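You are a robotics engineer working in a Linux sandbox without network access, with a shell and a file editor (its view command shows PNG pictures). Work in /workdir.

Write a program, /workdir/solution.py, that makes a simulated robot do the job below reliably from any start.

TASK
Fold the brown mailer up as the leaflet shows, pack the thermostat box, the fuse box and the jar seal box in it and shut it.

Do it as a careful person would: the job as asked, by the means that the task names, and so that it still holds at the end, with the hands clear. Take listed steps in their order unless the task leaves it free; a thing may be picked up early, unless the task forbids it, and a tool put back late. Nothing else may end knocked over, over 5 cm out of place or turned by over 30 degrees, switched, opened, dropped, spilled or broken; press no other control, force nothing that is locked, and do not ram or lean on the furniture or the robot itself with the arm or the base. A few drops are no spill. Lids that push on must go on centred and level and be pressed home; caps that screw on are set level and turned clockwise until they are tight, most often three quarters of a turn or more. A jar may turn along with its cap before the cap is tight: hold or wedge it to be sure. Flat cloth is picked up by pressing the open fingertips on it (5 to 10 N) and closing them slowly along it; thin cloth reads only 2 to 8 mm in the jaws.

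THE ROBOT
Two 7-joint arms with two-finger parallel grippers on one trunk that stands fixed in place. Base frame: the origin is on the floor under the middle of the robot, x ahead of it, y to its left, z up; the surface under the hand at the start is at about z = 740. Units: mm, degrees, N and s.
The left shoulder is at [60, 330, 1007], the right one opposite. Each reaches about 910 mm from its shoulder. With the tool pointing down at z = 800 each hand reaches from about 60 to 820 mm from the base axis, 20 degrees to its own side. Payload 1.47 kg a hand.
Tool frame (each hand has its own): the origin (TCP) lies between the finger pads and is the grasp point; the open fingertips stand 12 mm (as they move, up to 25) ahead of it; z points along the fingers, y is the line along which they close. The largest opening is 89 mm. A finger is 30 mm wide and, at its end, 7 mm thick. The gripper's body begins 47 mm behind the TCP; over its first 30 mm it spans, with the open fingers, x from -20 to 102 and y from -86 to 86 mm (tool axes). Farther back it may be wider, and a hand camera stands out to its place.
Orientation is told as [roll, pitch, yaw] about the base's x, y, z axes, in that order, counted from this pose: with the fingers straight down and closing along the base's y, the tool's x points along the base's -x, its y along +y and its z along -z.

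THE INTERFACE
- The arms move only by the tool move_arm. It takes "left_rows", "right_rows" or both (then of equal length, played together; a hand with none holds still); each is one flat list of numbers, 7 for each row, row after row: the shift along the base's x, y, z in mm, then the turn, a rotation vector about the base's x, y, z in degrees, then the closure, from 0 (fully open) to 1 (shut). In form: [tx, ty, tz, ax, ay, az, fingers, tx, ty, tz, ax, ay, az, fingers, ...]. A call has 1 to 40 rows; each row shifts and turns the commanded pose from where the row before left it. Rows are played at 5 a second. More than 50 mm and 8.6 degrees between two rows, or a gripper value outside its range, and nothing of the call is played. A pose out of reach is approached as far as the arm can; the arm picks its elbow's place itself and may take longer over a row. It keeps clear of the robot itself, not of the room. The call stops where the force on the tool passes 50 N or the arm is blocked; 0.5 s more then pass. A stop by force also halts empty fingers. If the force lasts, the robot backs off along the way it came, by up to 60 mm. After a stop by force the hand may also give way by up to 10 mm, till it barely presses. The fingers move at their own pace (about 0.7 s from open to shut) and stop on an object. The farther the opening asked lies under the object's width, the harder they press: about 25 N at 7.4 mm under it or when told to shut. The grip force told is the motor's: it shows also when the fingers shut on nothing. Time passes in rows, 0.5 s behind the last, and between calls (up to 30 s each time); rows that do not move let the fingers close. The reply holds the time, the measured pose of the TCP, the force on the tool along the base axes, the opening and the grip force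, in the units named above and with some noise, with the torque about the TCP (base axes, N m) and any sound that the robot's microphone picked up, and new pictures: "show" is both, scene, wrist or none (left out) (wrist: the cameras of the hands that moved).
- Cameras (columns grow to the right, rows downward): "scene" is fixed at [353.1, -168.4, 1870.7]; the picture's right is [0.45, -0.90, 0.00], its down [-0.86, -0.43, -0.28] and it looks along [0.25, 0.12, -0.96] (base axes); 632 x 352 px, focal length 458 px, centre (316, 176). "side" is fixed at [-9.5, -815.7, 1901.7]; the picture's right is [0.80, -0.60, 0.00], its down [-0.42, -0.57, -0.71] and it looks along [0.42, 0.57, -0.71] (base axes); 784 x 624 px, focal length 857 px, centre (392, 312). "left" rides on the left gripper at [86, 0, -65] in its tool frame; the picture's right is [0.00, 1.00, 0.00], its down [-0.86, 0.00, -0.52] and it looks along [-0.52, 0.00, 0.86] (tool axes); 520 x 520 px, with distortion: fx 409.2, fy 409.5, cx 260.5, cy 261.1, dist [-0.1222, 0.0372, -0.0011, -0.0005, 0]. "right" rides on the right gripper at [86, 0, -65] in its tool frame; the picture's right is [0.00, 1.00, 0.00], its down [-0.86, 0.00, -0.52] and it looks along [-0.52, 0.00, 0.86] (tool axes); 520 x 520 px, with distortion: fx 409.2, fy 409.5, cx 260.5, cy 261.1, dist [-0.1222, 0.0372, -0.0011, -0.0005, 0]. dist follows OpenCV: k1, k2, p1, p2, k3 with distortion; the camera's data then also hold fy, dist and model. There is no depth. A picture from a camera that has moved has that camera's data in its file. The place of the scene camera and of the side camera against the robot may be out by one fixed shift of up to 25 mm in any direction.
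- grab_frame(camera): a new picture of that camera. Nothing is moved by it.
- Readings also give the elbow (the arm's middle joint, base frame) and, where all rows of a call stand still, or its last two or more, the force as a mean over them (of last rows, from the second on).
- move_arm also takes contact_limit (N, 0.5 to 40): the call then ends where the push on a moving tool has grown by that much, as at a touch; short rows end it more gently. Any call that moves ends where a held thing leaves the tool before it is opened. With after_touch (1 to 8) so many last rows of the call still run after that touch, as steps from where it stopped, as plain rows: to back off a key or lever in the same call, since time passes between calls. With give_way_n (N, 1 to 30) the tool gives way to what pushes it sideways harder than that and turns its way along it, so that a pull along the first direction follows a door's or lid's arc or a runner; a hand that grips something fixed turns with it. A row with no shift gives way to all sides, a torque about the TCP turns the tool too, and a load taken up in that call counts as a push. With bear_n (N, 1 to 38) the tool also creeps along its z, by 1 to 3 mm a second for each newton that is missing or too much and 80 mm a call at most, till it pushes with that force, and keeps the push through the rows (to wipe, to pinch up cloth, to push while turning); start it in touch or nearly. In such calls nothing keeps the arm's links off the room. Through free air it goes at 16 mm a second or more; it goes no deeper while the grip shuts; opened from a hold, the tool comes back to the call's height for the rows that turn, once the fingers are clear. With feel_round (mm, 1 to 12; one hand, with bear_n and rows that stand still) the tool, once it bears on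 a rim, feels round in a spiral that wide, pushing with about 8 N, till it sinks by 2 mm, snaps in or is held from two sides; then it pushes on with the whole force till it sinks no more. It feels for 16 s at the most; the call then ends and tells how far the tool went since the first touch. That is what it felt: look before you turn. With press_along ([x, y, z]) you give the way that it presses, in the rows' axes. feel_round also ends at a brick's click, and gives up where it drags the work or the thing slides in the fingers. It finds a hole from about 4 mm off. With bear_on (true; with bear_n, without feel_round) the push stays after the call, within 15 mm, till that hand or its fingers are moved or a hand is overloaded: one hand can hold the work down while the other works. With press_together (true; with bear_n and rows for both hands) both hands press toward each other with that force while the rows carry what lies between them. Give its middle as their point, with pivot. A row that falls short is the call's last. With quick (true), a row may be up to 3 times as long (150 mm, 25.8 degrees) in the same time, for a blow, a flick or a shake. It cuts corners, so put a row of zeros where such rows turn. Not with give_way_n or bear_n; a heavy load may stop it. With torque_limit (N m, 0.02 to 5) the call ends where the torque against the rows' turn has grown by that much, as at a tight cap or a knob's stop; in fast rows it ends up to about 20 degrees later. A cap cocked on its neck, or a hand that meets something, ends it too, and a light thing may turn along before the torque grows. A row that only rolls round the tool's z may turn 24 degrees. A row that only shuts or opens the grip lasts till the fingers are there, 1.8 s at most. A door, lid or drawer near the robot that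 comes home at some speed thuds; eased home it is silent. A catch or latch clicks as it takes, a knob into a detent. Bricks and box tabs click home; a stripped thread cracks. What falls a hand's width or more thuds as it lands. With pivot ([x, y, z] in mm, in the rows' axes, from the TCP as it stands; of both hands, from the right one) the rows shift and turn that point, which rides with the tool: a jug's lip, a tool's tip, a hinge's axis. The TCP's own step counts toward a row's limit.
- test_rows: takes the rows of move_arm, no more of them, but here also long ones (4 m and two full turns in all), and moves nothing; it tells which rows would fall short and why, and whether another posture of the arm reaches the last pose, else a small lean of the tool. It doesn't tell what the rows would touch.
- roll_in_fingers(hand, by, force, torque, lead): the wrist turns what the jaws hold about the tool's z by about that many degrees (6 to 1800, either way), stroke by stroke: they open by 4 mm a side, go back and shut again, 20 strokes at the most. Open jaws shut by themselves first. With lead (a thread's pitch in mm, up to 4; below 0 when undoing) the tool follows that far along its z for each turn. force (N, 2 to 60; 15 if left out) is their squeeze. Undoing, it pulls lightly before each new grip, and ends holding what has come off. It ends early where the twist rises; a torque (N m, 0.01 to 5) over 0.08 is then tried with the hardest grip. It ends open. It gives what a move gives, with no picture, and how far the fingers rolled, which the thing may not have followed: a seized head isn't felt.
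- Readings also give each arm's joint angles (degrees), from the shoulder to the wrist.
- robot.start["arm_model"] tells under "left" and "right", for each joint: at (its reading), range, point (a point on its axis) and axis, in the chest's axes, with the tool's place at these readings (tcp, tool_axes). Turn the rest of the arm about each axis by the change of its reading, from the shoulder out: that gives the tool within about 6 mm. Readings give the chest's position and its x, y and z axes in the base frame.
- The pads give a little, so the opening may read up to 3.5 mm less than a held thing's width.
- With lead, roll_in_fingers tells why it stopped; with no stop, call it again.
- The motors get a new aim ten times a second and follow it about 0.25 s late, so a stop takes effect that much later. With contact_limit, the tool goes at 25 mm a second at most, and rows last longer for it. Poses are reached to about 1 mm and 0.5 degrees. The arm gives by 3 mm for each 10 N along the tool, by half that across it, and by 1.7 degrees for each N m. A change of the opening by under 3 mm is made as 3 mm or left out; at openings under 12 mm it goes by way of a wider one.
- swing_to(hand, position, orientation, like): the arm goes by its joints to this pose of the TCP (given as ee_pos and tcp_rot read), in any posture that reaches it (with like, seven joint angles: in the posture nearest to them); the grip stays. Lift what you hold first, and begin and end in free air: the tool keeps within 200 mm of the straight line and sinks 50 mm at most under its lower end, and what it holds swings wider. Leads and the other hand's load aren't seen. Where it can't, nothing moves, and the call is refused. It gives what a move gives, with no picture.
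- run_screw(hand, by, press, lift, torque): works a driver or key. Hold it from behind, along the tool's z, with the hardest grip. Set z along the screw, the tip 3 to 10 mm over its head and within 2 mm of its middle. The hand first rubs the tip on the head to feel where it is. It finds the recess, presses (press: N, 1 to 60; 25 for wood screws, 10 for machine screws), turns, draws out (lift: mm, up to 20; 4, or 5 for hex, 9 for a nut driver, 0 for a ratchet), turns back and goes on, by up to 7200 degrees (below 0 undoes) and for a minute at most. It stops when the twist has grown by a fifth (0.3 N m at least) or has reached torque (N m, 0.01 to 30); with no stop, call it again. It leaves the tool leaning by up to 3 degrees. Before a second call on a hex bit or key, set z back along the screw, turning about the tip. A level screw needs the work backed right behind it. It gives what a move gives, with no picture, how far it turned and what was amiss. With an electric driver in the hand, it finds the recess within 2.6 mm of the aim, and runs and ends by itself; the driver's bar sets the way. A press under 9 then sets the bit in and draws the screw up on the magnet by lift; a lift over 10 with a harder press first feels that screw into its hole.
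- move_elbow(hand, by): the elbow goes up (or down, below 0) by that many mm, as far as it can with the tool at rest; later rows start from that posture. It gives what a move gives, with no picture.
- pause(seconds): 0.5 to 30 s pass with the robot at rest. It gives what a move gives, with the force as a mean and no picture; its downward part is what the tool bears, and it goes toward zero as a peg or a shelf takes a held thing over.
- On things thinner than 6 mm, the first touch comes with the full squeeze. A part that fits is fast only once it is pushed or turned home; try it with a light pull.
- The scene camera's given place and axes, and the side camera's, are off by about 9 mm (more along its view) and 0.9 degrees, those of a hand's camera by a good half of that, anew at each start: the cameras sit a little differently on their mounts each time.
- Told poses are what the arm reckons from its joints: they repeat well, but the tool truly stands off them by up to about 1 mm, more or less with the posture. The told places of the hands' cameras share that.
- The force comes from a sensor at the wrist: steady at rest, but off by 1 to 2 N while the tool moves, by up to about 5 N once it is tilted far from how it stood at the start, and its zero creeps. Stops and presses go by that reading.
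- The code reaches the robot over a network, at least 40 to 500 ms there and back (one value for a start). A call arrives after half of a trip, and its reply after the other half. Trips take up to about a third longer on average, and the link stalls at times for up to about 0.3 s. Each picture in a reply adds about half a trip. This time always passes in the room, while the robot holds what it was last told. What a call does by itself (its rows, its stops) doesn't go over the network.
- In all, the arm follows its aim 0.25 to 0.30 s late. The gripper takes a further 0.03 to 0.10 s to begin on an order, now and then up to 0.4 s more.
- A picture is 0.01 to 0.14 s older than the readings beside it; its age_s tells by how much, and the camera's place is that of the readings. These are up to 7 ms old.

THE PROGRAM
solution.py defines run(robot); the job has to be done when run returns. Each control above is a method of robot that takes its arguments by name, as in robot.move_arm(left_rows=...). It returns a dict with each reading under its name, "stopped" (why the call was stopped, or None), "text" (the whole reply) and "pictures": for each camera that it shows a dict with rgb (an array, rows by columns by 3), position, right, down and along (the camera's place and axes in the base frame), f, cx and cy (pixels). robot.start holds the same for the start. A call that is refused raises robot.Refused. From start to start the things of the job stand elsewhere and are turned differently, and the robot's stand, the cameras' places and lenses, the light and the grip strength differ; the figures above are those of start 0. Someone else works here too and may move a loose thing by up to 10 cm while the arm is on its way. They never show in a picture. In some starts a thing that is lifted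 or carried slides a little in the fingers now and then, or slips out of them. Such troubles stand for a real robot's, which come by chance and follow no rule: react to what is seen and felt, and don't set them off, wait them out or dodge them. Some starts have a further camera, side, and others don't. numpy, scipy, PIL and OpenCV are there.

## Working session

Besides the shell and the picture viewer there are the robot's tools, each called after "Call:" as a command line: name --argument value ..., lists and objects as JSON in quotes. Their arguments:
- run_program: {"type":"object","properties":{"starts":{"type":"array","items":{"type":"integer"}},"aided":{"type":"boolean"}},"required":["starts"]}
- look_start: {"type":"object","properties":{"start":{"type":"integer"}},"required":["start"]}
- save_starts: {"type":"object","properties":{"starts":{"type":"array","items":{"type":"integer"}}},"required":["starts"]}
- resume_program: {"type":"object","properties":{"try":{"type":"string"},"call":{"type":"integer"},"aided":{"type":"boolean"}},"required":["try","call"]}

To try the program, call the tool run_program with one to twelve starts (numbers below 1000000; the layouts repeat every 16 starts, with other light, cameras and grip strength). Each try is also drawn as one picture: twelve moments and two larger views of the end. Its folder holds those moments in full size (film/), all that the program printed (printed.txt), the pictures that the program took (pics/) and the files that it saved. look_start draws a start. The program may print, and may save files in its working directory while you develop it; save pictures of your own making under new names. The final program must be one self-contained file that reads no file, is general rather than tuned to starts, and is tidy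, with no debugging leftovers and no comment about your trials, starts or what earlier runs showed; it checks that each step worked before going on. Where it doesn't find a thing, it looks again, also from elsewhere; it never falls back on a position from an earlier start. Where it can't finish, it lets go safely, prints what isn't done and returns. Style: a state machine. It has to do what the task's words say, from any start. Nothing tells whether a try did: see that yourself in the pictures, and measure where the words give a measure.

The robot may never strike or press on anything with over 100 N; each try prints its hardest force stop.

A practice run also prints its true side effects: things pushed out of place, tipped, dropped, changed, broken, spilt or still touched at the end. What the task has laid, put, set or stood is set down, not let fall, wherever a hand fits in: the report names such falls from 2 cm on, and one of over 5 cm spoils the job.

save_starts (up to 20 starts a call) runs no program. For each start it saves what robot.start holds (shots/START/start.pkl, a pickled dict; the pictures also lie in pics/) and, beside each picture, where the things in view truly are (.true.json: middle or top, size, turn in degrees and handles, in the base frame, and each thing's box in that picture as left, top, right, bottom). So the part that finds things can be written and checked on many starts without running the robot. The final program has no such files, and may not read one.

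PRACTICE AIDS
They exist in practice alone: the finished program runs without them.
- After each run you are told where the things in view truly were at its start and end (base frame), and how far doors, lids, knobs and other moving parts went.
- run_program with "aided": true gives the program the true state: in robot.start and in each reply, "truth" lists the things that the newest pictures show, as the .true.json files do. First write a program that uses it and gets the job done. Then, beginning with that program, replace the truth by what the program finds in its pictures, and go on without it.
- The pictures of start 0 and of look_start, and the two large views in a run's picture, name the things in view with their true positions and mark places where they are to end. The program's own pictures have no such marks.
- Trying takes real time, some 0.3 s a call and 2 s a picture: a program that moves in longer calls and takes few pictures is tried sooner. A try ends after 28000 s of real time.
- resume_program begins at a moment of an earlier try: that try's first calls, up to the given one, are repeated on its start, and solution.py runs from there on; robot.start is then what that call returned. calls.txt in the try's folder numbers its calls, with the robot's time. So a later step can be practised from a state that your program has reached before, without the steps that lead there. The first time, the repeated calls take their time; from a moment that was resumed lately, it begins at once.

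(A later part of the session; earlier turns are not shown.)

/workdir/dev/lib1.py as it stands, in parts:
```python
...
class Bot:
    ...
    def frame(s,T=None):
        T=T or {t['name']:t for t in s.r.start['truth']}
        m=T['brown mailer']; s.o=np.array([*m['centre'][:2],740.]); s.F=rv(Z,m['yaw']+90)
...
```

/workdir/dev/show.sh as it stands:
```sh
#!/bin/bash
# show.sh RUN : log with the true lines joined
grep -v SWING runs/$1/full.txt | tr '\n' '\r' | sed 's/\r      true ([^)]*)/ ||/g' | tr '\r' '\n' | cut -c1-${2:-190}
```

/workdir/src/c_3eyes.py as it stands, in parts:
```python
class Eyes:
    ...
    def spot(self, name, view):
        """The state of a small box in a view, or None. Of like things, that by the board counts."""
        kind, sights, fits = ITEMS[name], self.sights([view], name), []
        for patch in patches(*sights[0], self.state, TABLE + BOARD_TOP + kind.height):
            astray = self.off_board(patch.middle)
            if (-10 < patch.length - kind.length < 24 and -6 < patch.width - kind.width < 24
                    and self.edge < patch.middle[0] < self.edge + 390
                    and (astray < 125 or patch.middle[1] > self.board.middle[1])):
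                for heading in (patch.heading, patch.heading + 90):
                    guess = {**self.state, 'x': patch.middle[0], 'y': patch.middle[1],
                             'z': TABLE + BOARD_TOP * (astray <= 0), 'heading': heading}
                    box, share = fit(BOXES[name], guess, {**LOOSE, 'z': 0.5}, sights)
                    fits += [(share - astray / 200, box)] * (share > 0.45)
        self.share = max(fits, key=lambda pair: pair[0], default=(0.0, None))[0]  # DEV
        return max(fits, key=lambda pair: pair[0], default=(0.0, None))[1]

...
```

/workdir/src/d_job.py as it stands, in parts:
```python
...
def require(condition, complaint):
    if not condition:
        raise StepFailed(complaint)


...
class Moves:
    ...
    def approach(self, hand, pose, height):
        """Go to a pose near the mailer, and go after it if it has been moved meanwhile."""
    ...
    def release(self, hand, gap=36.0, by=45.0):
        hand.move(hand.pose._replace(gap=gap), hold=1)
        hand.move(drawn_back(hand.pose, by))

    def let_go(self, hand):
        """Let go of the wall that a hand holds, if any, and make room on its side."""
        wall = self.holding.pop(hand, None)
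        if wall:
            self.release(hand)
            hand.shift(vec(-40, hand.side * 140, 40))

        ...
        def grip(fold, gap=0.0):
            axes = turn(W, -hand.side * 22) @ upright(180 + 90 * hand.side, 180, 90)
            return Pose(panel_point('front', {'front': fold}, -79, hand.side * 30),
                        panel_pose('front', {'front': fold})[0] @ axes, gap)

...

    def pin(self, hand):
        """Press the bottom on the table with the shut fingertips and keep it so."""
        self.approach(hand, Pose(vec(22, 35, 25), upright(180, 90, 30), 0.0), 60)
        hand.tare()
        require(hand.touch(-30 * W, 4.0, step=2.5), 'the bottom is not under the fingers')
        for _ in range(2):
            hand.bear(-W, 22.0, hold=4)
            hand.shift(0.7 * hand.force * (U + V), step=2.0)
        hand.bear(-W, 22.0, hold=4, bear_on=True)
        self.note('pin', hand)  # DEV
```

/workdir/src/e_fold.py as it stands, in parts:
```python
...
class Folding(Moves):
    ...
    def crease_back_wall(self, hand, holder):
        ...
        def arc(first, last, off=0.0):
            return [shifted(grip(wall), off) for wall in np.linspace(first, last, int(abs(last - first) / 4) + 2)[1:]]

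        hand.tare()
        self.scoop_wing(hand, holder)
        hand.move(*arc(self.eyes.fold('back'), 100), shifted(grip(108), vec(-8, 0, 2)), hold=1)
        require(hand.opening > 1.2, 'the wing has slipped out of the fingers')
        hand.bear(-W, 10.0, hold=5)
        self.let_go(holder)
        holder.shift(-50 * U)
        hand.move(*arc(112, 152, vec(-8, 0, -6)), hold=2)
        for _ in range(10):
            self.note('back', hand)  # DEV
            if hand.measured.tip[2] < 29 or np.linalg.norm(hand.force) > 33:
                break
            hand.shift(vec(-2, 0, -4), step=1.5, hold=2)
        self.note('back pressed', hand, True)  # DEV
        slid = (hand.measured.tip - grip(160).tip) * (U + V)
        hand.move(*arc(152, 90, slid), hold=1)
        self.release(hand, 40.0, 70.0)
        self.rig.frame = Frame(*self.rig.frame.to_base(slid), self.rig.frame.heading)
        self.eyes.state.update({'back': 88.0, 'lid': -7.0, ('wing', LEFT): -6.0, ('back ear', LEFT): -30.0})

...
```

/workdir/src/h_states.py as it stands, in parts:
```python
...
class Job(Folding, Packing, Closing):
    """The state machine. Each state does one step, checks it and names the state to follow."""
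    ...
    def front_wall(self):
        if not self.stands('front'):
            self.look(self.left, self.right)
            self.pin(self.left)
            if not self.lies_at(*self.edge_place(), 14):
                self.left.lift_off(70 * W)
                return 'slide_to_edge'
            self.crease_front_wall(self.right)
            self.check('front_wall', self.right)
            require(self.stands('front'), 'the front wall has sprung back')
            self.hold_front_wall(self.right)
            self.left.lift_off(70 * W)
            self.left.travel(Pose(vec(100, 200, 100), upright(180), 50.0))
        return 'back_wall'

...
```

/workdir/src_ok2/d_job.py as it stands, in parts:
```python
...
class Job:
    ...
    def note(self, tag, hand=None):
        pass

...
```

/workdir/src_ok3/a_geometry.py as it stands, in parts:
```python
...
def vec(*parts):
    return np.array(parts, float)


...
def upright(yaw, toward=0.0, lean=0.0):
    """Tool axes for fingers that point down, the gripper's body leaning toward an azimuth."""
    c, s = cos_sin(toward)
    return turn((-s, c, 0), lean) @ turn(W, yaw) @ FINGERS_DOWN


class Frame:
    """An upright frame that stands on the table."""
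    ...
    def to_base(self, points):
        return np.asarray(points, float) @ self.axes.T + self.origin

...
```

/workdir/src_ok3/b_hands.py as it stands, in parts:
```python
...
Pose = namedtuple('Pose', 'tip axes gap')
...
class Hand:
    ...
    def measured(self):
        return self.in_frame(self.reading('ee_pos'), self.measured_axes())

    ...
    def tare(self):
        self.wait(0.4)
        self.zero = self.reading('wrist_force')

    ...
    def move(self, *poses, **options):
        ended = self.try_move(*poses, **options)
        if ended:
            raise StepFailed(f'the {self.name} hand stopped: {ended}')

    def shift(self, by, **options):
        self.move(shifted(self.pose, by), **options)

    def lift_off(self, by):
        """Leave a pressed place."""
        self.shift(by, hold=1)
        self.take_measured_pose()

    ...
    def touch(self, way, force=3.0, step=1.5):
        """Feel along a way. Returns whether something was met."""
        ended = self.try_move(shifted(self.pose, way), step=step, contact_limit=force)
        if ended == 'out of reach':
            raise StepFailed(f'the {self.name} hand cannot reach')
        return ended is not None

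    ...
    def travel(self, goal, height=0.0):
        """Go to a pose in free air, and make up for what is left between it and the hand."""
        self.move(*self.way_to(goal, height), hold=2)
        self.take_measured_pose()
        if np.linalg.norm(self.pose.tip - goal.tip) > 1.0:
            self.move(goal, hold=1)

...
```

Call:
run_program --starts '[1,2,3,4,5,6]' --aided true

```text
start 1: the program ran to its end; ended at 533 s after 238 calls; force stops 0; side effects: none; picture: runs/071_start1/film.png
truly, at the start (base frame, mm): brown mailer middle [603.0, 178.0, 741.0], turned -85.0 degrees; thermostat box middle [866.0, -160.0, 758.0], turned -98.0 degrees; brown mailer inside top [607.0, 178.0, 743.0], turned -85.0 degrees; fuse box middle [787.0, -149.0, 758.0], turned -98.0 degrees; jar seal box middle [708.0, -138.0, 758.0], turned -98.0 degrees; brown mailer front wall middle [526.0, 172.0, 741.0], turned to 0.0 degrees (shut 90.0, open 0.0); brown mailer left front ear middle [518.0, 282.0, 741.0], turned to -0.0 degrees (shut 90.0, open 0.0); machine base middle [701.0, -700.0, 763.0], turned -90.0 degrees; yellow plug middle [630.0, -516.0, 746.0], turned 90.0 degrees; brown mailer right front ear middle [536.0, 61.0, 741.0], turned to -0.0 degrees (shut 90.0, open 0.0); brown mailer left outer wall middle [594.0, 300.0, 741.0], turned to -0.0 degrees (shut 90.0, open 0.0); yellow plug middle [630.0, -474.0, 746.0], turned 90.0 degrees; red plug middle [630.0, -884.0, 746.0], turned 90.0 degrees; brown mailer left wall top middle [591.0, 332.0, 741.0], turned to -0.0 degrees (shut 90.0, open 0.0); brown mailer left inner wall middle [588.0, 363.0, 741.0], turned to -0.0 degrees (shut 90.0, open 0.0); blue plug middle [630.0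, -431.0, 746.0], turned 90.0 degrees
truly, at the end (base frame, mm): brown mailer middle [570.0, 116.0, 741.0], turned -87.0 degrees; thermostat box middle [866.0, -160.0, 758.0], turned -98.0 degrees; brown mailer inside top [574.0, 116.0, 743.0], turned -87.0 degrees; fuse box middle [787.0, -149.0, 758.0], turned -98.0 degrees; jar seal box middle [708.0, -138.0, 758.0], turned -98.0 degrees; brown mailer left lid wing middle [621.0, 221.0, 847.0], turned to -14.5 degrees (shut 90.0, open 0.0); brown mailer left wall top middle [565.0, 206.0, 799.0], turned to 94.3 degrees (shut 90.0, open 0.0); brown mailer tuck flap middle [624.0, 119.0, 920.0], turned to -0.0 degrees (shut 90.0, open 0.0); brown mailer left outer wall middle [565.0, 210.0, 771.0], turned to 89.5 degrees (shut 90.0, open 0.0); brown mailer left inner wall middle [565.0, 203.0, 771.0], turned to 85.0 degrees (shut 90.0, open 0.0); brown mailer left back ear middle [593.0, 208.0, 769.0], turned to 89.4 degrees (shut 90.0, open 0.0); brown mailer left front ear middle [537.0, 205.0, 769.0], turned to 89.4 degrees (shut 90.0, open 0.0); brown mailer lid middle [621.0, 119.0, 847.0], turned to -1.7 degrees (shut 90.0, open 0.0); brown mailer right lid wing middle [626.0, 16.0, 847.0], turned to 0.8 degrees (shut 90.0, open 0.0); spares order board middle [782.0, -148.0, 745.0], turned -98.0 degrees; brown mailer back wall middle [619.0, 119.0, 771.0], turned to 89.4 degrees (shut 90.0, open 0.0)
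truly, parts that move: brown mailer front wall turns from 90 (shut) to 0 (open) degrees: 0 at the start, 0 to 148.8 on the way, 89.2 at the end; brown mailer left front ear turns from 90 (shut) to 0 (open) degrees: -0 at the start, -34.4 to 155.8 on the way, 89.4 at the end; brown mailer right front ear turns from 90 (shut) to 0 (open) degrees: -0 at the start, -34.4 to 154.6 on the way, 89.4 at the end; brown mailer left outer wall turns from 90 (shut) to 0 (open) degrees: -0 at the start, -0 to 90.4 on the way, 89.5 at the end; brown mailer left wall top turns from 90 (shut) to 0 (open) degrees: -0 at the start, -0 to 94.4 on the way, 94.3 at the end; brown mailer left inner wall turns from 90 (shut) to 0 (open) degrees: -0 at the start, -0 to 109.5 on the way, 85 at the end; brown mailer left back ear turns from 90 (shut) to 0 (open) degrees: 0 at the start, -52.6 to 149.4 on the way, 89.4 at the end; brown mailer back wall turns from 90 (shut) to 0 (open) degrees: -0 at the start, -0 to 154.7 on the way, 89.4 at the end
CRASH olution.py", line 1678, in run
  File "solution.py", line 1410, in run
  File "solution.py", line 1555, in pack
  File "solution.py", line 1204, in find_boxes
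  File "solution.py", line 1664, in g
  File "solution.py", line 807, in spot
TypeError: can't multiply sequence by non-int of type 'numpy.bool'

start 2: the program ran to its end; ended at 561 s after 238 calls; force stops 0; side effects: none; picture: runs/071_start2/film.png
truly, at the start (base frame, mm): brown mailer middle [636.0, 218.0, 741.0], turned -104.0 degrees; thermostat box middle [735.0, -251.0, 758.0], turned 173.0 degrees; brown mailer inside top [640.0, 217.0, 743.0], turned -104.0 degrees; fuse box middle [745.0, -171.0, 758.0], turned 173.0 degrees; jar seal box middle [754.0, -92.0, 758.0], turned 173.0 degrees; brown mailer front wall middle [560.0, 236.0, 741.0], turned to 0.0 degrees (shut 90.0, open 0.0); brown mailer right front ear middle [535.0, 128.0, 741.0], turned to -0.0 degrees (shut 90.0, open 0.0); brown mailer left front ear middle [588.0, 344.0, 741.0], turned to -0.0 degrees (shut 90.0, open 0.0); brown mailer right outer wall middle [607.0, 99.0, 741.0], turned to -0.0 degrees (shut 90.0, open 0.0); brown mailer right wall top middle [599.0, 67.0, 741.0], turned to -0.0 degrees (shut 90.0, open 0.0); brown mailer left outer wall middle [665.0, 337.0, 741.0], turned to -0.0 degrees (shut 90.0, open 0.0); brown mailer right inner wall middle [591.0, 37.0, 741.0], turned to -0.0 degrees (shut 90.0, open 0.0); brown mailer left wall top middle [672.0, 368.0, 741.0], turned to -0.0 degrees (shut 90.0, open 0.0); brown mailer back wall middle [712.0, 199.0, 741.0], turned to -0.0 degrees (shut 90.0, open 0.0); brown mailer right back ear middle [684.0, 92.0, 741.0], turned to 0.0 degrees (shut 90.0, open 0.0); brown mailer left inner wall middle [680.0, 399.0, 741.0], turned to -0.0 degrees (shut 90.0, open 0.0)
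truly, at the end (base frame, mm): brown mailer middle [569.0, 113.0, 741.0], turned -86.0 degrees; thermostat box middle [735.0, -251.0, 758.0], turned 173.0 degrees; brown mailer inside top [573.0, 113.0, 743.0], turned -86.0 degrees; fuse box middle [745.0, -171.0, 758.0], turned 173.0 degrees; jar seal box middle [754.0, -92.0, 758.0], turned 173.0 degrees; brown mailer left lid wing middle [620.0, 219.0, 846.0], turned to -8.8 degrees (shut 90.0, open 0.0); brown mailer left wall top middle [564.0, 203.0, 799.0], turned to 94.2 degrees (shut 90.0, open 0.0); brown mailer tuck flap middle [631.0, 117.0, 919.0], turned to -0.0 degrees (shut 90.0, open 0.0); brown mailer left outer wall middle [564.0, 206.0, 771.0], turned to 89.5 degrees (shut 90.0, open 0.0); brown mailer left inner wall middle [564.0, 199.0, 771.0], turned to 85.1 degrees (shut 90.0, open 0.0); brown mailer left back ear middle [592.0, 205.0, 769.0], turned to 89.4 degrees (shut 90.0, open 0.0); brown mailer left front ear middle [536.0, 201.0, 769.0], turned to 89.4 degrees (shut 90.0, open 0.0); brown mailer right lid wing middle [630.0, 14.0, 847.0], turned to 0.8 degrees (shut 90.0, open 0.0); brown mailer lid middle [624.0, 117.0, 847.0], turned to -5.0 degrees (shut 90.0, open 0.0); spares order board middle [745.0, -166.0, 745.0], turned 173.0 degrees; brown mailer back wall middle [619.0, 116.0, 771.0], turned to 89.4 degrees (shut 90.0, open 0.0)
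truly, parts that move: brown mailer front wall turns from 90 (shut) to 0 (open) degrees: 0 at the start, 0 to 148.1 on the way, 89.2 at the end; brown mailer right front ear turns from 90 (shut) to 0 (open) degrees: -0 at the start, -31.5 to 159.5 on the way, 89.4 at the end; brown mailer left front ear turns from 90 (shut) to 0 (open) degrees: -0 at the start, -31.5 to 153.7 on the way, 89.4 at the end; brown mailer right outer wall turns from 90 (shut) to 0 (open) degrees: -0 at the start, -0 to 90.4 on the way, 89.5 at the end; brown mailer right wall top turns from 90 (shut) to 0 (open) degrees: -0 at the start, -0 to 98.7 on the way, 94.6 at the end; brown mailer left outer wall turns from 90 (shut) to 0 (open) degrees: -0 at the start, -0 to 90.4 on the way, 89.5 at the end; brown mailer right inner wall turns from 90 (shut) to 0 (open) degrees: -0 at the start, -0 to 111.3 on the way, 84.7 at the end; brown mailer left wall top turns from 90 (shut) to 0 (open) degrees: -0 at the start, -0 to 98 on the way, 94.2 at the end
CRASH olution.py", line 1678, in run
  File "solution.py", line 1410, in run
  File "solution.py", line 1555, in pack
  File "solution.py", line 1204, in find_boxes
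  File "solution.py", line 1664, in g
  File "solution.py", line 807, in spot
TypeError: can't multiply sequence by non-int of type 'numpy.bool'

start 3: the program ran to its end; ended at 524 s after 234 calls; force stops 0; side effects: none; picture: runs/071_start3/film.png
truly, at the start (base frame, mm): brown mailer middle [650.0, 200.0, 741.0], turned -94.0 degrees; thermostat box middle [742.0, -243.0, 758.0], turned -155.0 degrees; brown mailer inside top [654.0, 199.0, 743.0], turned -94.0 degrees; fuse box middle [708.0, -170.0, 758.0], turned -155.0 degrees; jar seal box middle [674.0, -98.0, 758.0], turned -155.0 degrees; brown mailer front wall middle [572.0, 206.0, 741.0], turned to 0.0 degrees (shut 90.0, open 0.0); brown mailer right front ear middle [565.0, 95.0, 741.0], turned to -0.0 degrees (shut 90.0, open 0.0); brown mailer left front ear middle [582.0, 316.0, 741.0], turned to -0.0 degrees (shut 90.0, open 0.0); brown mailer right outer wall middle [640.0, 77.0, 741.0], turned to -0.0 degrees (shut 90.0, open 0.0); brown mailer right wall top middle [637.0, 45.0, 741.0], turned to -0.0 degrees (shut 90.0, open 0.0); brown mailer right inner wall middle [635.0, 14.0, 741.0], turned to -0.0 degrees (shut 90.0, open 0.0); brown mailer left outer wall middle [659.0, 322.0, 741.0], turned to -0.0 degrees (shut 90.0, open 0.0); brown mailer left wall top middle [662.0, 354.0, 741.0], turned to -0.0 degrees (shut 90.0, open 0.0); brown mailer back wall middle [728.0, 193.0, 741.0], turned to -0.0 degrees (shut 90.0, open 0.0); brown mailer right back ear middle [717.0, 83.0, 741.0], turned to 0.0 degrees (shut 90.0, open 0.0); brown mailer left inner wall middle [664.0, 385.0, 741.0], turned to -0.0 degrees (shut 90.0, open 0.0)
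truly, at the end (base frame, mm): brown mailer middle [607.0, 114.0, 741.0], turned -87.0 degrees; thermostat box middle [742.0, -243.0, 758.0], turned -155.0 degrees; brown mailer inside top [611.0, 114.0, 743.0], turned -87.0 degrees; fuse box middle [708.0, -170.0, 758.0], turned -155.0 degrees; jar seal box middle [675.0, -98.0, 758.0], turned -155.0 degrees; brown mailer left lid wing middle [656.0, 220.0, 847.0], turned to -6.6 degrees (shut 90.0, open 0.0); brown mailer left wall top middle [602.0, 204.0, 799.0], turned to 94.1 degrees (shut 90.0, open 0.0); brown mailer tuck flap middle [666.0, 117.0, 919.0], turned to -1.0 degrees (shut 90.0, open 0.0); brown mailer left outer wall middle [602.0, 207.0, 771.0], turned to 89.5 degrees (shut 90.0, open 0.0); brown mailer left inner wall middle [602.0, 200.0, 771.0], turned to 85.2 degrees (shut 90.0, open 0.0); brown mailer left back ear middle [630.0, 205.0, 769.0], turned to 89.4 degrees (shut 90.0, open 0.0); brown mailer left front ear middle [574.0, 202.0, 769.0], turned to 89.4 degrees (shut 90.0, open 0.0); brown mailer right lid wing middle [665.0, 14.0, 847.0], turned to 0.6 degrees (shut 90.0, open 0.0); brown mailer lid middle [660.0, 117.0, 847.0], turned to -4.2 degrees (shut 90.0, open 0.0); spares order board middle [706.0, -166.0, 745.0], turned -155.0 degrees; brown mailer right wall top middle [612.0, 24.0, 799.0], turned to 94.7 degrees (shut 90.0, open 0.0)
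truly, parts that move: brown mailer front wall turns from 90 (shut) to 0 (open) degrees: 0 at the start, 0 to 147.2 on the way, 89.4 at the end; brown mailer right front ear turns from 90 (shut) to 0 (open) degrees: -0 at the start, -28 to 156.1 on the way, 89.4 at the end; brown mailer left front ear turns from 90 (shut) to 0 (open) degrees: -0 at the start, -28 to 154.9 on the way, 89.4 at the end; brown mailer right outer wall turns from 90 (shut) to 0 (open) degrees: -0 at the start, -0.7 to 90.4 on the way, 89.5 at the end; brown mailer right wall top turns from 90 (shut) to 0 (open) degrees: -0 at the start, -0 to 97.7 on the way, 94.7 at the end; brown mailer right inner wall turns from 90 (shut) to 0 (open) degrees: -0 at the start, -0 to 111.1 on the way, 84.6 at the end; brown mailer left outer wall turns from 90 (shut) to 0 (open) degrees: -0 at the start, -0 to 90.4 on the way, 89.5 at the end; brown mailer left wall top turns from 90 (shut) to 0 (open) degrees: -0 at the start, -0 to 96 on the way, 94.1 at the end
CRASH olution.py", line 1678, in run
  File "solution.py", line 1410, in run
  File "solution.py", line 1555, in pack
  File "solution.py", line 1204, in find_boxes
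  File "solution.py", line 1664, in g
  File "solution.py", line 807, in spot
TypeError: can't multiply sequence by non-int of type 'numpy.bool'

start 4: the program ran to its end; ended at 714 s after 371 calls; force stops 0; side effects: none; picture: runs/071_start4/film.png
truly, at the start (base frame, mm): brown mailer middle [573.0, 161.0, 741.0], turned -99.0 degrees; thermostat box middle [598.0, -121.0, 758.0], turned 101.0 degrees; brown mailer inside top [577.0, 160.0, 743.0], turned -99.0 degrees; fuse box middle [677.0, -105.0, 758.0], turned 101.0 degrees; jar seal box middle [755.0, -89.0, 758.0], turned 101.0 degrees; brown mailer right inner wall middle [543.0, -23.0, 741.0], turned to -0.0 degrees (shut 90.0, open 0.0); brown mailer right wall top middle [548.0, 8.0, 741.0], turned to -0.0 degrees (shut 90.0, open 0.0); brown mailer right front ear middle [480.0, 63.0, 741.0], turned to -0.0 degrees (shut 90.0, open 0.0); brown mailer right outer wall middle [553.0, 40.0, 741.0], turned to -0.0 degrees (shut 90.0, open 0.0); brown mailer front wall middle [496.0, 173.0, 741.0], turned to 0.0 degrees (shut 90.0, open 0.0); brown mailer left front ear middle [515.0, 282.0, 741.0], turned to -0.0 degrees (shut 90.0, open 0.0); spares order board middle [682.0, -104.0, 745.0], turned 101.0 degrees; brown mailer right back ear middle [631.0, 39.0, 741.0], turned to 0.0 degrees (shut 90.0, open 0.0); brown mailer left outer wall middle [592.0, 282.0, 741.0], turned to -0.0 degrees (shut 90.0, open 0.0); brown mailer left wall top middle [597.0, 314.0, 741.0], turned to -0.0 degrees (shut 90.0, open 0.0); brown mailer left inner wall middle [602.0, 345.0, 741.0], turned to -0.0 degrees (shut 90.0, open 0.0)
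truly, at the end (base frame, mm): brown mailer middle [553.0, 220.0, 742.0], turned -75.0 degrees; thermostat box middle [598.0, -121.0, 758.0], turned 101.0 degrees; brown mailer inside top [557.0, 221.0, 743.0], turned -75.0 degrees; fuse box middle [677.0, -105.0, 758.0], turned 101.0 degrees; jar seal box middle [755.0, -89.0, 758.0], turned 101.0 degrees; yellow plug middle [580.0, -524.0, 746.0], turned 90.0 degrees; yellow plug middle [580.0, -566.0, 746.0], turned 90.0 degrees; brown mailer left wall top middle [517.0, 354.0, 782.0], turned to 38.5 degrees (shut 90.0, open 0.0); blue plug middle [580.0, -481.0, 746.0], turned 90.0 degrees; brown mailer left inner wall middle [523.0, 332.0, 800.0], turned to 70.4 degrees (shut 90.0, open 0.0); brown mailer left lid wing middle [594.0, 337.0, 845.0], turned to -15.5 degrees (shut 90.0, open 0.0); blue plug middle [580.0, -439.0, 746.0], turned 90.0 degrees; brown mailer left outer wall middle [523.0, 332.0, 760.0], turned to 39.2 degrees (shut 90.0, open 0.0); brown mailer left front ear middle [496.0, 304.0, 772.0], turned to 73.8 degrees (shut 90.0, open 0.0); brown mailer left back ear middle [560.0, 319.0, 772.0], turned to 78.8 degrees (shut 90.0, open 0.0); yellow lead middle [669.0, -545.0, 743.0]
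truly, parts that move: brown mailer right inner wall turns from 90 (shut) to 0 (open) degrees: -0 at the start, -0 to 0.7 on the way, 0.6 at the end; brown mailer right wall top turns from 90 (shut) to 0 (open) degrees: -0 at the start, -0 to 1.1 on the way, 0.8 at the end; brown mailer right front ear turns from 90 (shut) to 0 (open) degrees: -0 at the start, -37.6 to 156.8 on the way, 82.7 at the end; brown mailer right outer wall turns from 90 (shut) to 0 (open) degrees: -0 at the start, -0 to 8.2 on the way, 0.6 at the end; brown mailer front wall turns from 90 (shut) to 0 (open) degrees: 0 at the start, 0 to 149.7 on the way, 80.9 at the end; brown mailer left front ear turns from 90 (shut) to 0 (open) degrees: -0 at the start, -37.6 to 154.2 on the way, 73.8 at the end; brown mailer right back ear turns from 90 (shut) to 0 (open) degrees: 0 at the start, -20.6 to 155.1 on the way, 80.9 at the end; brown mailer left outer wall turns from 90 (shut) to 0 (open) degrees: -0 at the start, -0 to 90.4 on the way, 39.2 at the end
left side: the inner wall does not lie against the outer one
left side: the inner wall does not lie against the outer one
left side: the inner wall does not lie against the outer one
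left side: the inner wall does not lie against the outer one
Not done: left side and the steps after it.

start 5: the program ran to its end; ended at 831 s after 383 calls; force stops 0; side effects: none; picture: runs/071_start5/film.png
truly, at the start (base frame, mm): brown mailer middle [600.0, 157.0, 741.0], turned -92.0 degrees; thermostat box middle [747.0, -275.0, 758.0], turned -133.0 degrees; brown mailer inside top [604.0, 157.0, 743.0], turned -92.0 degrees; fuse box middle [688.0, -221.0, 758.0], turned -133.0 degrees; jar seal box middle [629.0, -167.0, 758.0], turned -133.0 degrees; brown mailer front wall middle [523.0, 160.0, 741.0], turned to 0.0 degrees (shut 90.0, open 0.0); spares order board middle [684.0, -218.0, 745.0], turned -133.0 degrees; brown mailer right front ear middle [519.0, 49.0, 741.0], turned to -0.0 degrees (shut 90.0, open 0.0); brown mailer left front ear middle [528.0, 271.0, 741.0], turned to -0.0 degrees (shut 90.0, open 0.0); brown mailer right inner wall middle [593.0, -30.0, 741.0], turned to -0.0 degrees (shut 90.0, open 0.0); brown mailer right outer wall middle [595.0, 34.0, 741.0], turned to -0.0 degrees (shut 90.0, open 0.0); brown mailer right wall top middle [594.0, 2.0, 741.0], turned to -0.0 degrees (shut 90.0, open 0.0); brown mailer left outer wall middle [605.0, 279.0, 741.0], turned to -0.0 degrees (shut 90.0, open 0.0); brown mailer left wall top middle [607.0, 311.0, 741.0], turned to -0.0 degrees (shut 90.0, open 0.0); brown mailer back wall middle [679.0, 154.0, 741.0], turned to -0.0 degrees (shut 90.0, open 0.0); brown mailer right back ear middle [672.0, 42.0, 741.0], turned to 0.0 degrees (shut 90.0, open 0.0)
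truly, at the end (base frame, mm): brown mailer middle [557.0, 216.0, 741.0], turned -70.0 degrees; thermostat box middle [747.0, -275.0, 758.0], turned -133.0 degrees; brown mailer inside top [560.0, 217.0, 743.0], turned -70.0 degrees; fuse box middle [688.0, -221.0, 758.0], turned -133.0 degrees; jar seal box middle [629.0, -167.0, 758.0], turned -133.0 degrees; brown mailer left wall top middle [510.0, 346.0, 783.0], turned to 34.5 degrees (shut 90.0, open 0.0); brown mailer left inner wall middle [518.0, 325.0, 801.0], turned to 71.5 degrees (shut 90.0, open 0.0); brown mailer left lid wing middle [608.0, 343.0, 838.0], turned to -17.9 degrees (shut 90.0, open 0.0); blue plug middle [630.0, -531.0, 746.0], turned 90.0 degrees; yellow plug middle [630.0, -574.0, 746.0], turned 90.0 degrees; blue plug middle [630.0, -489.0, 746.0], turned 90.0 degrees; brown mailer left outer wall middle [518.0, 325.0, 761.0], turned to 40.8 degrees (shut 90.0, open 0.0); yellow plug middle [630.0, -616.0, 746.0], turned 90.0 degrees; brown mailer left back ear middle [561.0, 321.0, 774.0], turned to 70.5 degrees (shut 90.0, open 0.0); brown mailer left front ear middle [496.0, 293.0, 771.0], turned to 82.4 degrees (shut 90.0, open 0.0); brown mailer tuck flap middle [660.0, 253.0, 909.0], turned to -0.0 degrees (shut 90.0, open 0.0)
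truly, parts that move: brown mailer front wall turns from 90 (shut) to 0 (open) degrees: 0 at the start, 0 to 148.9 on the way, 83.9 at the end; brown mailer right front ear turns from 90 (shut) to 0 (open) degrees: -0 at the start, -34.7 to 155.4 on the way, 82.3 at the end; brown mailer left front ear turns from 90 (shut) to 0 (open) degrees: -0 at the start, -34.7 to 158.1 on the way, 82.4 at the end; brown mailer right inner wall turns from 90 (shut) to 0 (open) degrees: -0 at the start, -0 to 0.6 on the way, 0.5 at the end; brown mailer right outer wall turns from 90 (shut) to 0 (open) degrees: -0 at the start, -0 to 8.7 on the way, 0.6 at the end; brown mailer right wall top turns from 90 (shut) to 0 (open) degrees: -0 at the start, -0 to 0.9 on the way, 0.7 at the end; brown mailer left outer wall turns from 90 (shut) to 0 (open) degrees: -0 at the start, -0 to 90.5 on the way, 40.8 at the end; brown mailer left wall top turns from 90 (shut) to 0 (open) degrees: -0 at the start, -0.1 to 68.3 on the way, 34.5 at the end
back wall: the back wall has sprung back
    REACH #116 right hand out of reach, approached as far as the arm can: row 31 (row 31: the arm is stretched; short by 16.0 mm and 5.0 degrees) [665.6 -79.3 997.3] [ -0.8  65.8  26.8  26.   26.9 104
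left side: the inner wall does not lie against the outer one
left side: the inner wall does not lie against the outer one
left side: the inner wall does not lie against the outer one
left side: the inner wall does not lie against the outer one
Not done: left side and the steps after it.

start 6: the program ran to its end; ended at 747 s after 363 calls; force stops 0; side effects: none; picture: runs/071_start6/film.png
truly, at the start (base frame, mm): brown mailer middle [574.0, 190.0, 741.0], turned -65.0 degrees; thermostat box middle [534.0, -219.0, 758.0], turned 122.0 degrees; brown mailer inside top [577.0, 191.0, 743.0], turned -65.0 degrees; fuse box middle [602.0, -176.0, 758.0], turned 122.0 degrees; jar seal box middle [670.0, -134.0, 758.0], turned 122.0 degrees; brown mailer left front ear middle [458.0, 258.0, 741.0], turned to -0.0 degrees (shut 90.0, open 0.0); brown mailer front wall middle [503.0, 157.0, 741.0], turned to 0.0 degrees (shut 90.0, open 0.0); spares order board middle [606.0, -174.0, 745.0], turned 122.0 degrees; brown mailer left outer wall middle [522.0, 301.0, 741.0], turned to -0.0 degrees (shut 90.0, open 0.0); brown mailer left wall top middle [509.0, 330.0, 741.0], turned to -0.0 degrees (shut 90.0, open 0.0); brown mailer left inner wall middle [495.0, 359.0, 741.0], turned to -0.0 degrees (shut 90.0, open 0.0); brown mailer left back ear middle [596.0, 323.0, 741.0], turned to 0.0 degrees (shut 90.0, open 0.0); brown mailer right front ear middle [551.0, 57.0, 741.0], turned to -0.0 degrees (shut 90.0, open 0.0); brown mailer back wall middle [645.0, 223.0, 741.0], turned to -0.0 degrees (shut 90.0, open 0.0); brown mailer right outer wall middle [626.0, 79.0, 741.0], turned to -0.0 degrees (shut 90.0, open 0.0); brown mailer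 right inner wall middle [653.0, 21.0, 741.0], turned to -0.0 degrees (shut 90.0, open 0.0)
truly, at the end (base frame, mm): brown mailer middle [552.0, 214.0, 741.0], turned -75.0 degrees; thermostat box middle [534.0, -219.0, 758.0], turned 122.0 degrees; brown mailer inside top [556.0, 215.0, 743.0], turned -75.0 degrees; fuse box middle [602.0, -176.0, 758.0], turned 122.0 degrees; jar seal box middle [670.0, -134.0, 758.0], turned 122.0 degrees; yellow plug middle [580.0, -524.0, 746.0], turned 90.0 degrees; yellow plug middle [580.0, -566.0, 746.0], turned 90.0 degrees; blue plug middle [580.0, -481.0, 746.0], turned 90.0 degrees; brown mailer left wall top middle [517.0, 348.0, 783.0], turned to 35.1 degrees (shut 90.0, open 0.0); brown mailer left inner wall middle [523.0, 326.0, 802.0], turned to 69.2 degrees (shut 90.0, open 0.0); brown mailer left lid wing middle [590.0, 330.0, 846.0], turned to -14.2 degrees (shut 90.0, open 0.0); blue plug middle [580.0, -439.0, 746.0], turned 90.0 degrees; brown mailer left outer wall middle [523.0, 326.0, 761.0], turned to 40.7 degrees (shut 90.0, open 0.0); brown mailer left front ear middle [499.0, 296.0, 771.0], turned to 81.5 degrees (shut 90.0, open 0.0); brown mailer left back ear middle [558.0, 313.0, 771.0], turned to 79.0 degrees (shut 90.0, open 0.0); yellow lead middle [669.0, -545.0, 743.0]
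truly, parts that move: brown mailer left front ear turns from 90 (shut) to 0 (open) degrees: -0 at the start, -34.6 to 158.6 on the way, 81.5 at the end; brown mailer front wall turns from 90 (shut) to 0 (open) degrees: 0 at the start, 0 to 148.9 on the way, 83.7 at the end; brown mailer left outer wall turns from 90 (shut) to 0 (open) degrees: -0 at the start, -0 to 90.5 on the way, 40.7 at the end; brown mailer left wall top turns from 90 (shut) to 0 (open) degrees: -0 at the start, -0 to 68.1 on the way, 35.1 at the end; brown mailer left inner wall turns from 90 (shut) to 0 (open) degrees: -0 at the start, -0 to 121.4 on the way, 69.2 at the end; brown mailer left back ear turns from 90 (shut) to 0 (open) degrees: 0 at the start, -51.2 to 148.6 on the way, 79 at the end; brown mailer right front ear turns from 90 (shut) to 0 (open) degrees: -0 at the start, -34.6 to 154.8 on the way, 81.8 at the end; brown mailer back wall turns from 90 (shut) to 0 (open) degrees: -0 at the start, -0 to 154.5 on the way, 84.3 at the end
left side: the inner wall does not lie against the outer one
left side: the inner wall does not lie against the outer one
left side: the inner wall does not lie against the outer one
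left side: the inner wall does not lie against the outer one
Not done: left side and the steps after it.
```

```bash
cd /workdir && sed -i 's/                    fits += \[(share - astray \/ 200, box)\] \* (share > 0.45)/                    if share > 0.45:\n                        fits.append((share - astray \/ 200, box))/' src/c_3eyes.py; for k in 1 2 3 4 5 6; do echo == $k; dev/show.sh 071_start$k 175 | grep -E "^back pressed|^rolled|^released|^pressed|B=[0-9]+ (e|w)" | head -5 | sed 's/t=[0-9]* //'; done
```

```text
== 1
back pressed #92 l [-28.9  91.9  34.6] F [-2.1  6.1 39.5] gap 5.6  || B=155 F=80 LID=-7 eLB=-53 eLF=-14 wL=-39
    see p25 slr [581.9 203.3  37.9] err [-0.1 -0.7 -0.1] 0.86 B=85 wL=-14
rolled #174 l [-1.5 90.7 32.2] F [0.  0.5 4. ] gap 10.4 ['heard: click'] || B=82 F=89 LI=99 LO=90 LT=81 eLB=90 eLF=90 eRB=81 eRF=83 wL=-14
released #178 l [-3.5 88.9 75.2] F [-0.6 -0.6  1. ] gap 0.0  || B=88 F=89 LI=99 LO=90 LT=80 eLB=89 eLF=89 eRB=81 eRF=83 wL=-14
touched #181 l [-3.5 88.2 66.9] F [-0.1 -0.5  0.5] gap 0.0  || B=88 F=89 LI=99 LO=90 LT=80 eLB=89 eLF=89 eRB=81 eRF=83 wL=-14
== 2
back pressed #92 l [-29.5  90.9  33.4] F [ 2.6  3.8 36.7] gap 3.6  || B=161 F=79 LID=-19 LO=2 eLB=-79 eLF=-13 wL=-38
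    see p25 slr [556.  202.2  22.8] err [-1.   2.2 -0.2] 0.90 B=87 wL=-9
rolled #174 l [-0.9 88.9 32.3] F [0.7 1.1 4.7] gap 10.8 ['heard: click'] || B=86 F=89 LI=98 LO=90 LT=82 eLB=90 eLF=90 eRB=83 eRF=86 wL=-9
released #178 l [-3.3 87.2 75.8] F [-0.  -0.5  0.5] gap 0.0  || B=88 F=89 LI=99 LID=-5 LO=90 LT=80 eLB=89 eLF=89 eRB=83 eRF=86 wL=-9
touched #181 l [-3.5 86.5 66.8] F [-0.1 -0.2  1.2] gap 0.0  || B=89 F=89 LI=99 LO=90 LT=80 eLB=89 eLF=89 eRB=83 eRF=86 wL=-9
== 3
back pressed #90 l [-24.9  93.2  33. ] F [ 4.9  2.5 35.4] gap 3.6  || B=164 F=76 LID=-22 eLB=-79 eLF=-10 eRF=-10 wL=-38
    see p25 slr [609.1 221.8  23.1] err [1.1 0.8 0.1] 0.89 B=90 wL=-7
    see p32 sr [589.8 206.8   3.4] err [0.8 0.8 0.4] 0.93 eRB=85 eLB=-39/-44
rolled #170 l [-1.4 89.  32.9] F [0.  1.2 3.2] gap 10.8 ['heard: click'] || B=85 F=88 LI=100 LO=90 LT=80 eLB=90 eLF=90 eRB=84 eRF=84 wL=-7
released #174 l [-3.7 87.5 75.9] F [-0.1  0.2  0. ] gap 0.0  || B=88 F=89 LI=99 LO=90 LT=80 eLB=89 eLF=89 eRB=84 eRF=84 wL=-7
== 4
back pressed #91 l [-28.   91.8  37.4] F [-0.9  5.8 35. ] gap 4.0  || B=153 F=83 LID=-10 LO=3 eLB=-52 eLF=-16 wL=-40
    see p25 slr [567.3 210.4  36.8] err [-0.7  0.4 -0.2] 0.90 B=84 wL=-14
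rolled #173 l [-1.5 89.5 31.7] F [ 1.2 -0.   2.3] gap 10.1  || B=80 F=88 LI=114 LO=90 LT=66 eLB=90 eLF=90 eRB=81 eRF=83 wL=-15
released #177 l [-5.6 89.3 74.7] F [-5.4  3.2  3.8] gap 9.1  || B=80 F=86 LI=67 LO=38 LT=45 eLB=79 eLF=81 eRB=81 eRF=83 wL=-15
touched #181 l [-3.6 87.2 69.4] F [ 4.9 -3.4 -2.6] gap 0.0  || B=80 F=88 LI=75 LO=38 LT=47 eLB=79 eLF=82 eRB=81 eRF=83 wL=-15
== 5
back pressed #98 l [-21.6  93.   46.8] F [ 1.   5.3 34.9] gap 3.2  || B=144 F=83 LID=-4 eLB=-21 eLF=-15 wL=-38
    see p32 slr [600.8 212.1  50. ] err [-0.2  0.1 -0. ] 0.90 B=80 wL=-17
rolled #190 l [-1.4 90.6 31.8] F [0.8 0.3 2.4] gap 10.1  || B=77 F=88 LI=119 LO=90 LT=61 eLB=90 eLF=90 eRB=79 eRF=82 wL=-18
released #194 l [-6.1 91.2 74.3] F [-5.8  4.   3.2] gap 9.7  || B=77 F=86 LI=67 LO=38 LT=44 eLB=77 eLF=86 eRB=79 eRF=82 wL=-18
touched #198 l [-3.6 87.9 69.1] F [ 5.  -3.3 -1.7] gap 0.0  || B=76 F=88 LI=77 LO=38 LT=44 eLB=80 eLF=86 eRB=79 eRF=82 wL=-18
== 6
back pressed #90 l [-28.7  92.7  36.1] F [-2.4  4.4 33.7] gap 5.5  || B=154 F=83 LID=-8 eLB=-51 eLF=-14 wL=-38
    see p25 slr [567.1 210.3  37.1] err [-0.9 -0.7  0.1] 0.85 B=83 wL=-11
rolled #172 l [-1.7 89.4 31.8] F [0.7 3.1 2.1] gap 10.4  || B=80 F=89 LI=112 LO=90 LT=68 eLB=90 eLF=90 eRB=78 eRF=82 wL=-14
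released #176 l [-6.2 89.2 73.9] F [-6.2  4.1  3.9] gap 10.4  || B=80 F=86 LI=65 LO=38 LT=48 eLB=79 eLF=83 eRB=78 eRF=82 wL=-14
touched #179 l [-4.1 87.6 67.7] F [ 6.7 -4.  -1.5] gap 0.0  || B=80 F=88 LI=77 LO=32 LT=48 eLB=79 eLF=83 eRB=78 eRF=82 wL=-14
```

```bash
cd /workdir && python3 - <<'E'
def sub(f,a,b):
    s=open(f).read(); assert a in s,(f,a); open(f,'w').write(s.replace(a,b))
sub('src/d_job.py','''    def pin(self, hand):
        """Press the bottom on the table with the shut fingertips and keep it so."""
        self.approach(hand, Pose(vec(22, 35, 25), upright(180, 90, 30), 0.0), 60)
        hand.tare()
        require(hand.touch(-30 * W, 4.0, step=2.5), 'the bottom is not under the fingers')
''','''    def pin(self, hand):
        """Press the card under the shut fingertips on the table and keep it so."""
        hand.tare()
        require(hand.touch(-30 * W, 4.0, step=2.5), 'the card is not under the fingers')
''')
sub('src/h_states.py','''            self.pin(self.left)
''','''            self.approach(self.left, Pose(vec(22, 35, 25), upright(180, 90, 30), 0.0), 60)
            self.pin(self.left)
''')
sub('src/e_fold.py','''        self.let_go(holder)
        holder.shift(-50 * U)
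        hand.move(*arc(112, 152, vec(-8, 0, -6)), hold=2)
''','''        # Led by one end alone, the blank would swing round that end.
        self.let_go(holder)
        holder.travel(Pose(vec(0, -182, 25), upright(-90, -90, 30), 0.0), 70)
        self.pin(holder)
        self.note('pinned', hand, True)  # DEV
        hand.move(*arc(112, 152, vec(-6, 0, -6)), hold=2)
''')
sub('src/e_fold.py','''        slid = (hand.measured.tip - grip(160).tip) * (U + V)
        hand.move(*arc(152, 90, slid), hold=1)
        self.release(hand, 40.0, 70.0)
        self.rig.frame = Frame(*self.rig.frame.to_base(slid), self.rig.frame.heading)
''','''        hand.move(*arc(152, 90), hold=1)
        self.release(hand, 40.0, 70.0)
        holder.lift_off(90 * W)
''')
sub('src/e_fold.py',"self.note('back', hand)  # DEV","self.note('back', hand, True)  # DEV")
E
cat > dev/exp.py <<'E'
_s=Job.back_wall
def f(s):
    try: _s(s)
    except StepFailed as e: print('exp:',e)
    return 'done'
Job.back_wall=f
E
EXP=dev/exp.py ./build.sh 071_start6 back_wall
```

```text
resume /workdir/runs/071_start6 after move 67
```

Call:
resume_program --try "071_start6" --call 67 --aided true

```text
start 6: the program ran to its end; ended at 239 s after 55 calls; force stops 0; side effects: none; picture: runs/072_start6/film.png
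truly, at the start (base frame, mm): brown mailer middle [574.0, 190.0, 741.0], turned -65.0 degrees; thermostat box middle [534.0, -219.0, 758.0], turned 122.0 degrees; brown mailer inside top [577.0, 191.0, 743.0], turned -65.0 degrees; fuse box middle [602.0, -176.0, 758.0], turned 122.0 degrees; jar seal box middle [670.0, -134.0, 758.0], turned 122.0 degrees; brown mailer left front ear middle [458.0, 258.0, 741.0], turned to -0.0 degrees (shut 90.0, open 0.0); brown mailer front wall middle [503.0, 157.0, 741.0], turned to 0.0 degrees (shut 90.0, open 0.0); spares order board middle [606.0, -174.0, 745.0], turned 122.0 degrees; brown mailer left outer wall middle [522.0, 301.0, 741.0], turned to -0.0 degrees (shut 90.0, open 0.0); brown mailer left wall top middle [509.0, 330.0, 741.0], turned to -0.0 degrees (shut 90.0, open 0.0); brown mailer left inner wall middle [495.0, 359.0, 741.0], turned to -0.0 degrees (shut 90.0, open 0.0); brown mailer left back ear middle [596.0, 323.0, 741.0], turned to 0.0 degrees (shut 90.0, open 0.0); brown mailer right front ear middle [551.0, 57.0, 741.0], turned to -0.0 degrees (shut 90.0, open 0.0); brown mailer back wall middle [645.0, 223.0, 741.0], turned to -0.0 degrees (shut 90.0, open 0.0); brown mailer right outer wall middle [626.0, 79.0, 741.0], turned to -0.0 degrees (shut 90.0, open 0.0); brown mailer right inner wall middle [653.0, 21.0, 741.0], turned to -0.0 degrees (shut 90.0, open 0.0)
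truly, at the end (base frame, mm): brown mailer middle [539.0, 211.0, 742.0], turned -73.0 degrees; thermostat box middle [534.0, -219.0, 758.0], turned 122.0 degrees; brown mailer inside top [543.0, 212.0, 743.0], turned -73.0 degrees; fuse box middle [602.0, -176.0, 758.0], turned 122.0 degrees; jar seal box middle [670.0, -134.0, 758.0], turned 122.0 degrees; brown mailer left lid wing middle [567.0, 328.0, 846.0], turned to -2.3 degrees (shut 90.0, open 0.0); brown mailer right lid wing middle [627.0, 131.0, 846.0], turned to 1.0 degrees (shut 90.0, open 0.0); brown mailer tuck flap middle [605.0, 231.0, 919.0], turned to -0.0 degrees (shut 90.0, open 0.0); brown mailer right front ear middle [515.0, 88.0, 767.0], turned to -14.3 degrees (shut 90.0, open 0.0); brown mailer left inner wall middle [484.0, 389.0, 742.0], turned to -0.0 degrees (shut 90.0, open 0.0); brown mailer right inner wall middle [594.0, 33.0, 742.0], turned to 0.0 degrees (shut 90.0, open 0.0); brown mailer left back ear middle [571.0, 332.0, 767.0], turned to -42.5 degrees (shut 90.0, open 0.0); brown mailer left front ear middle [450.0, 299.0, 767.0], turned to -14.3 degrees (shut 90.0, open 0.0); brown mailer left wall top middle [493.0, 359.0, 742.0], turned to -0.0 degrees (shut 90.0, open 0.0); brown mailer right wall top middle [585.0, 63.0, 742.0], turned to -0.0 degrees (shut 90.0, open 0.0); brown mailer lid middle [597.0, 229.0, 846.0], turned to -0.6 degrees (shut 90.0, open 0.0)
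truly, parts that move: brown mailer left front ear turns from 90 (shut) to 0 (open) degrees: -0 at the start, -34.6 to -0 on the way, -14.3 at the end; brown mailer front wall turns from 90 (shut) to 0 (open) degrees: 0 at the start, 0 to 148.9 on the way, 83.4 at the end; brown mailer left outer wall turns from 90 (shut) to 0 (open) degrees: -0 at the start, -0 to 1.3 on the way, 0.2 at the end; brown mailer left wall top turns from 90 (shut) to 0 (open) degrees: -0 at the start, -0 to -0 on the way, -0 at the end; brown mailer left inner wall turns from 90 (shut) to 0 (open) degrees: -0 at the start, -0 to -0 on the way, -0 at the end; brown mailer left back ear turns from 90 (shut) to 0 (open) degrees: 0 at the start, -78.9 to 0.2 on the way, -42.5 at the end; brown mailer right front ear turns from 90 (shut) to 0 (open) degrees: -0 at the start, -34.6 to -0 on the way, -14.3 at the end; brown mailer back wall turns from 90 (shut) to 0 (open) degrees: -0 at the start, -0.1 to 97.6 on the way, 84.1 at the end
The mailer is folded, packed and shut.
```

```bash
cd /workdir && cat runs/072_start6/full.txt | tr '\n' '\r' | sed 's/\r      true/ ||/g' | tr '\r' '\n' | cut -c1-200
```

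```text
STATE back_wall t=142 #67 
    see p1 sl [556.7 205.9  19.9] err [ 1.7 -0.1 -0.1] 0.96 
pinch t=167 #78 l [130.3  89.   10.6] F [-3.1 -3.2  0. ] gap 3.2 
pin t=199 #92 r [   2.5 -181.6    9.7] F [ 1.6  0.4 22.9] gap 0.0 
pinned t=199 #92 l [23.4 96.8 85.3] F [ 0.3  1.4 -0.4] gap 3.2  || ([529.0, 206.0, 742.0], 22.0) B=84 LID=12 eRF=-14 wL=-7
back t=202 #94 l [-20.9  93.3  53.3] F [-4.5  4.8 12.6] gap 3.2  || ([540.0, 211.0, 742.0], 18.0) LID=3 eLB=-4 eLF=-14 eRB=-4 wL=-40
back t=204 #96 l [-23.   93.2  50.9] F [-6.9  7.7 16.8] gap 3.2  || ([540.0, 211.0, 741.0], 18.0) eLB=-9 eLF=-14 eRB=-9 wL=-40
back t=206 #98 l [-24.8  93.   48.4] F [-7.6  7.8 19.8] gap 3.2  || ([540.0, 211.0, 741.0], 18.0) LID=-3 eLB=-16 eLF=-14 eRB=-16 wL=-39
back t=208 #100 l [-26.7  93.3  45.8] F [-8.1  9.1 22.6] gap 3.2  || ([540.0, 211.0, 741.0], 18.0) LID=-6 eLB=-24 eLF=-14 eRB=-24 wL=-39
back t=210 #102 l [-27.9  93.3  43.4] F [-8.5  9.9 25.7] gap 3.2  || ([540.0, 211.0, 741.0], 18.0) LID=-9 eLB=-33 eLF=-14 eRB=-33 wL=-39
back t=212 #104 l [-30.   93.4  39.5] F [-7.7  8.2 25. ] gap 3.2  || ([540.0, 211.0, 741.0], 18.0) LID=-13 eLB=-48 eLF=-14 eRB=-48 wL=-39
back t=214 #106 l [-32.5  93.4  32.9] F [-8.3  8.8 21.2] gap 3.2  || ([540.0, 211.0, 741.0], 18.0) LID=-20 eLB=-73 eLF=-14 eRB=-73 wL=-39
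back t=216 #108 l [-32.9  93.5  31.8] F [-6.1  7.8 25.3] gap 3.2  || ([540.0, 211.0, 741.0], 18.0) LID=-21 eLB=-78 eLF=-14 eRB=-78 wL=-39
back t=218 #110 l [-32.5  92.7  32.3] F [-4.8  8.4 36. ] gap 3.5  || ([540.0, 211.0, 741.0], 18.0) LID=-19 eLB=-79 eLF=-14 eRB=-79 wL=-39
back pressed t=218 #111 l [-32.5  92.7  32.3] F [-4.8  8.4 36. ] gap 3.5  || ([540.0, 211.0, 741.0], 18.0) LID=-19 eLB=-79 eLF=-14 eRB=-79 wL=-39
    SWING left t=235 [  41.4   10.     0.   129.8   41.2   65.5 -117.9] -> [  -4.1    2.2  -38.2  126.7   62.3   87.3 -132.5] [0.2 0.4 0.1] None
    see p14 slr [539.1 210.7  16.9] err [ 0.1 -0.3 -0.1] 0.85 B=84 wL=-2
The mailer is folded, packed and shut.
```

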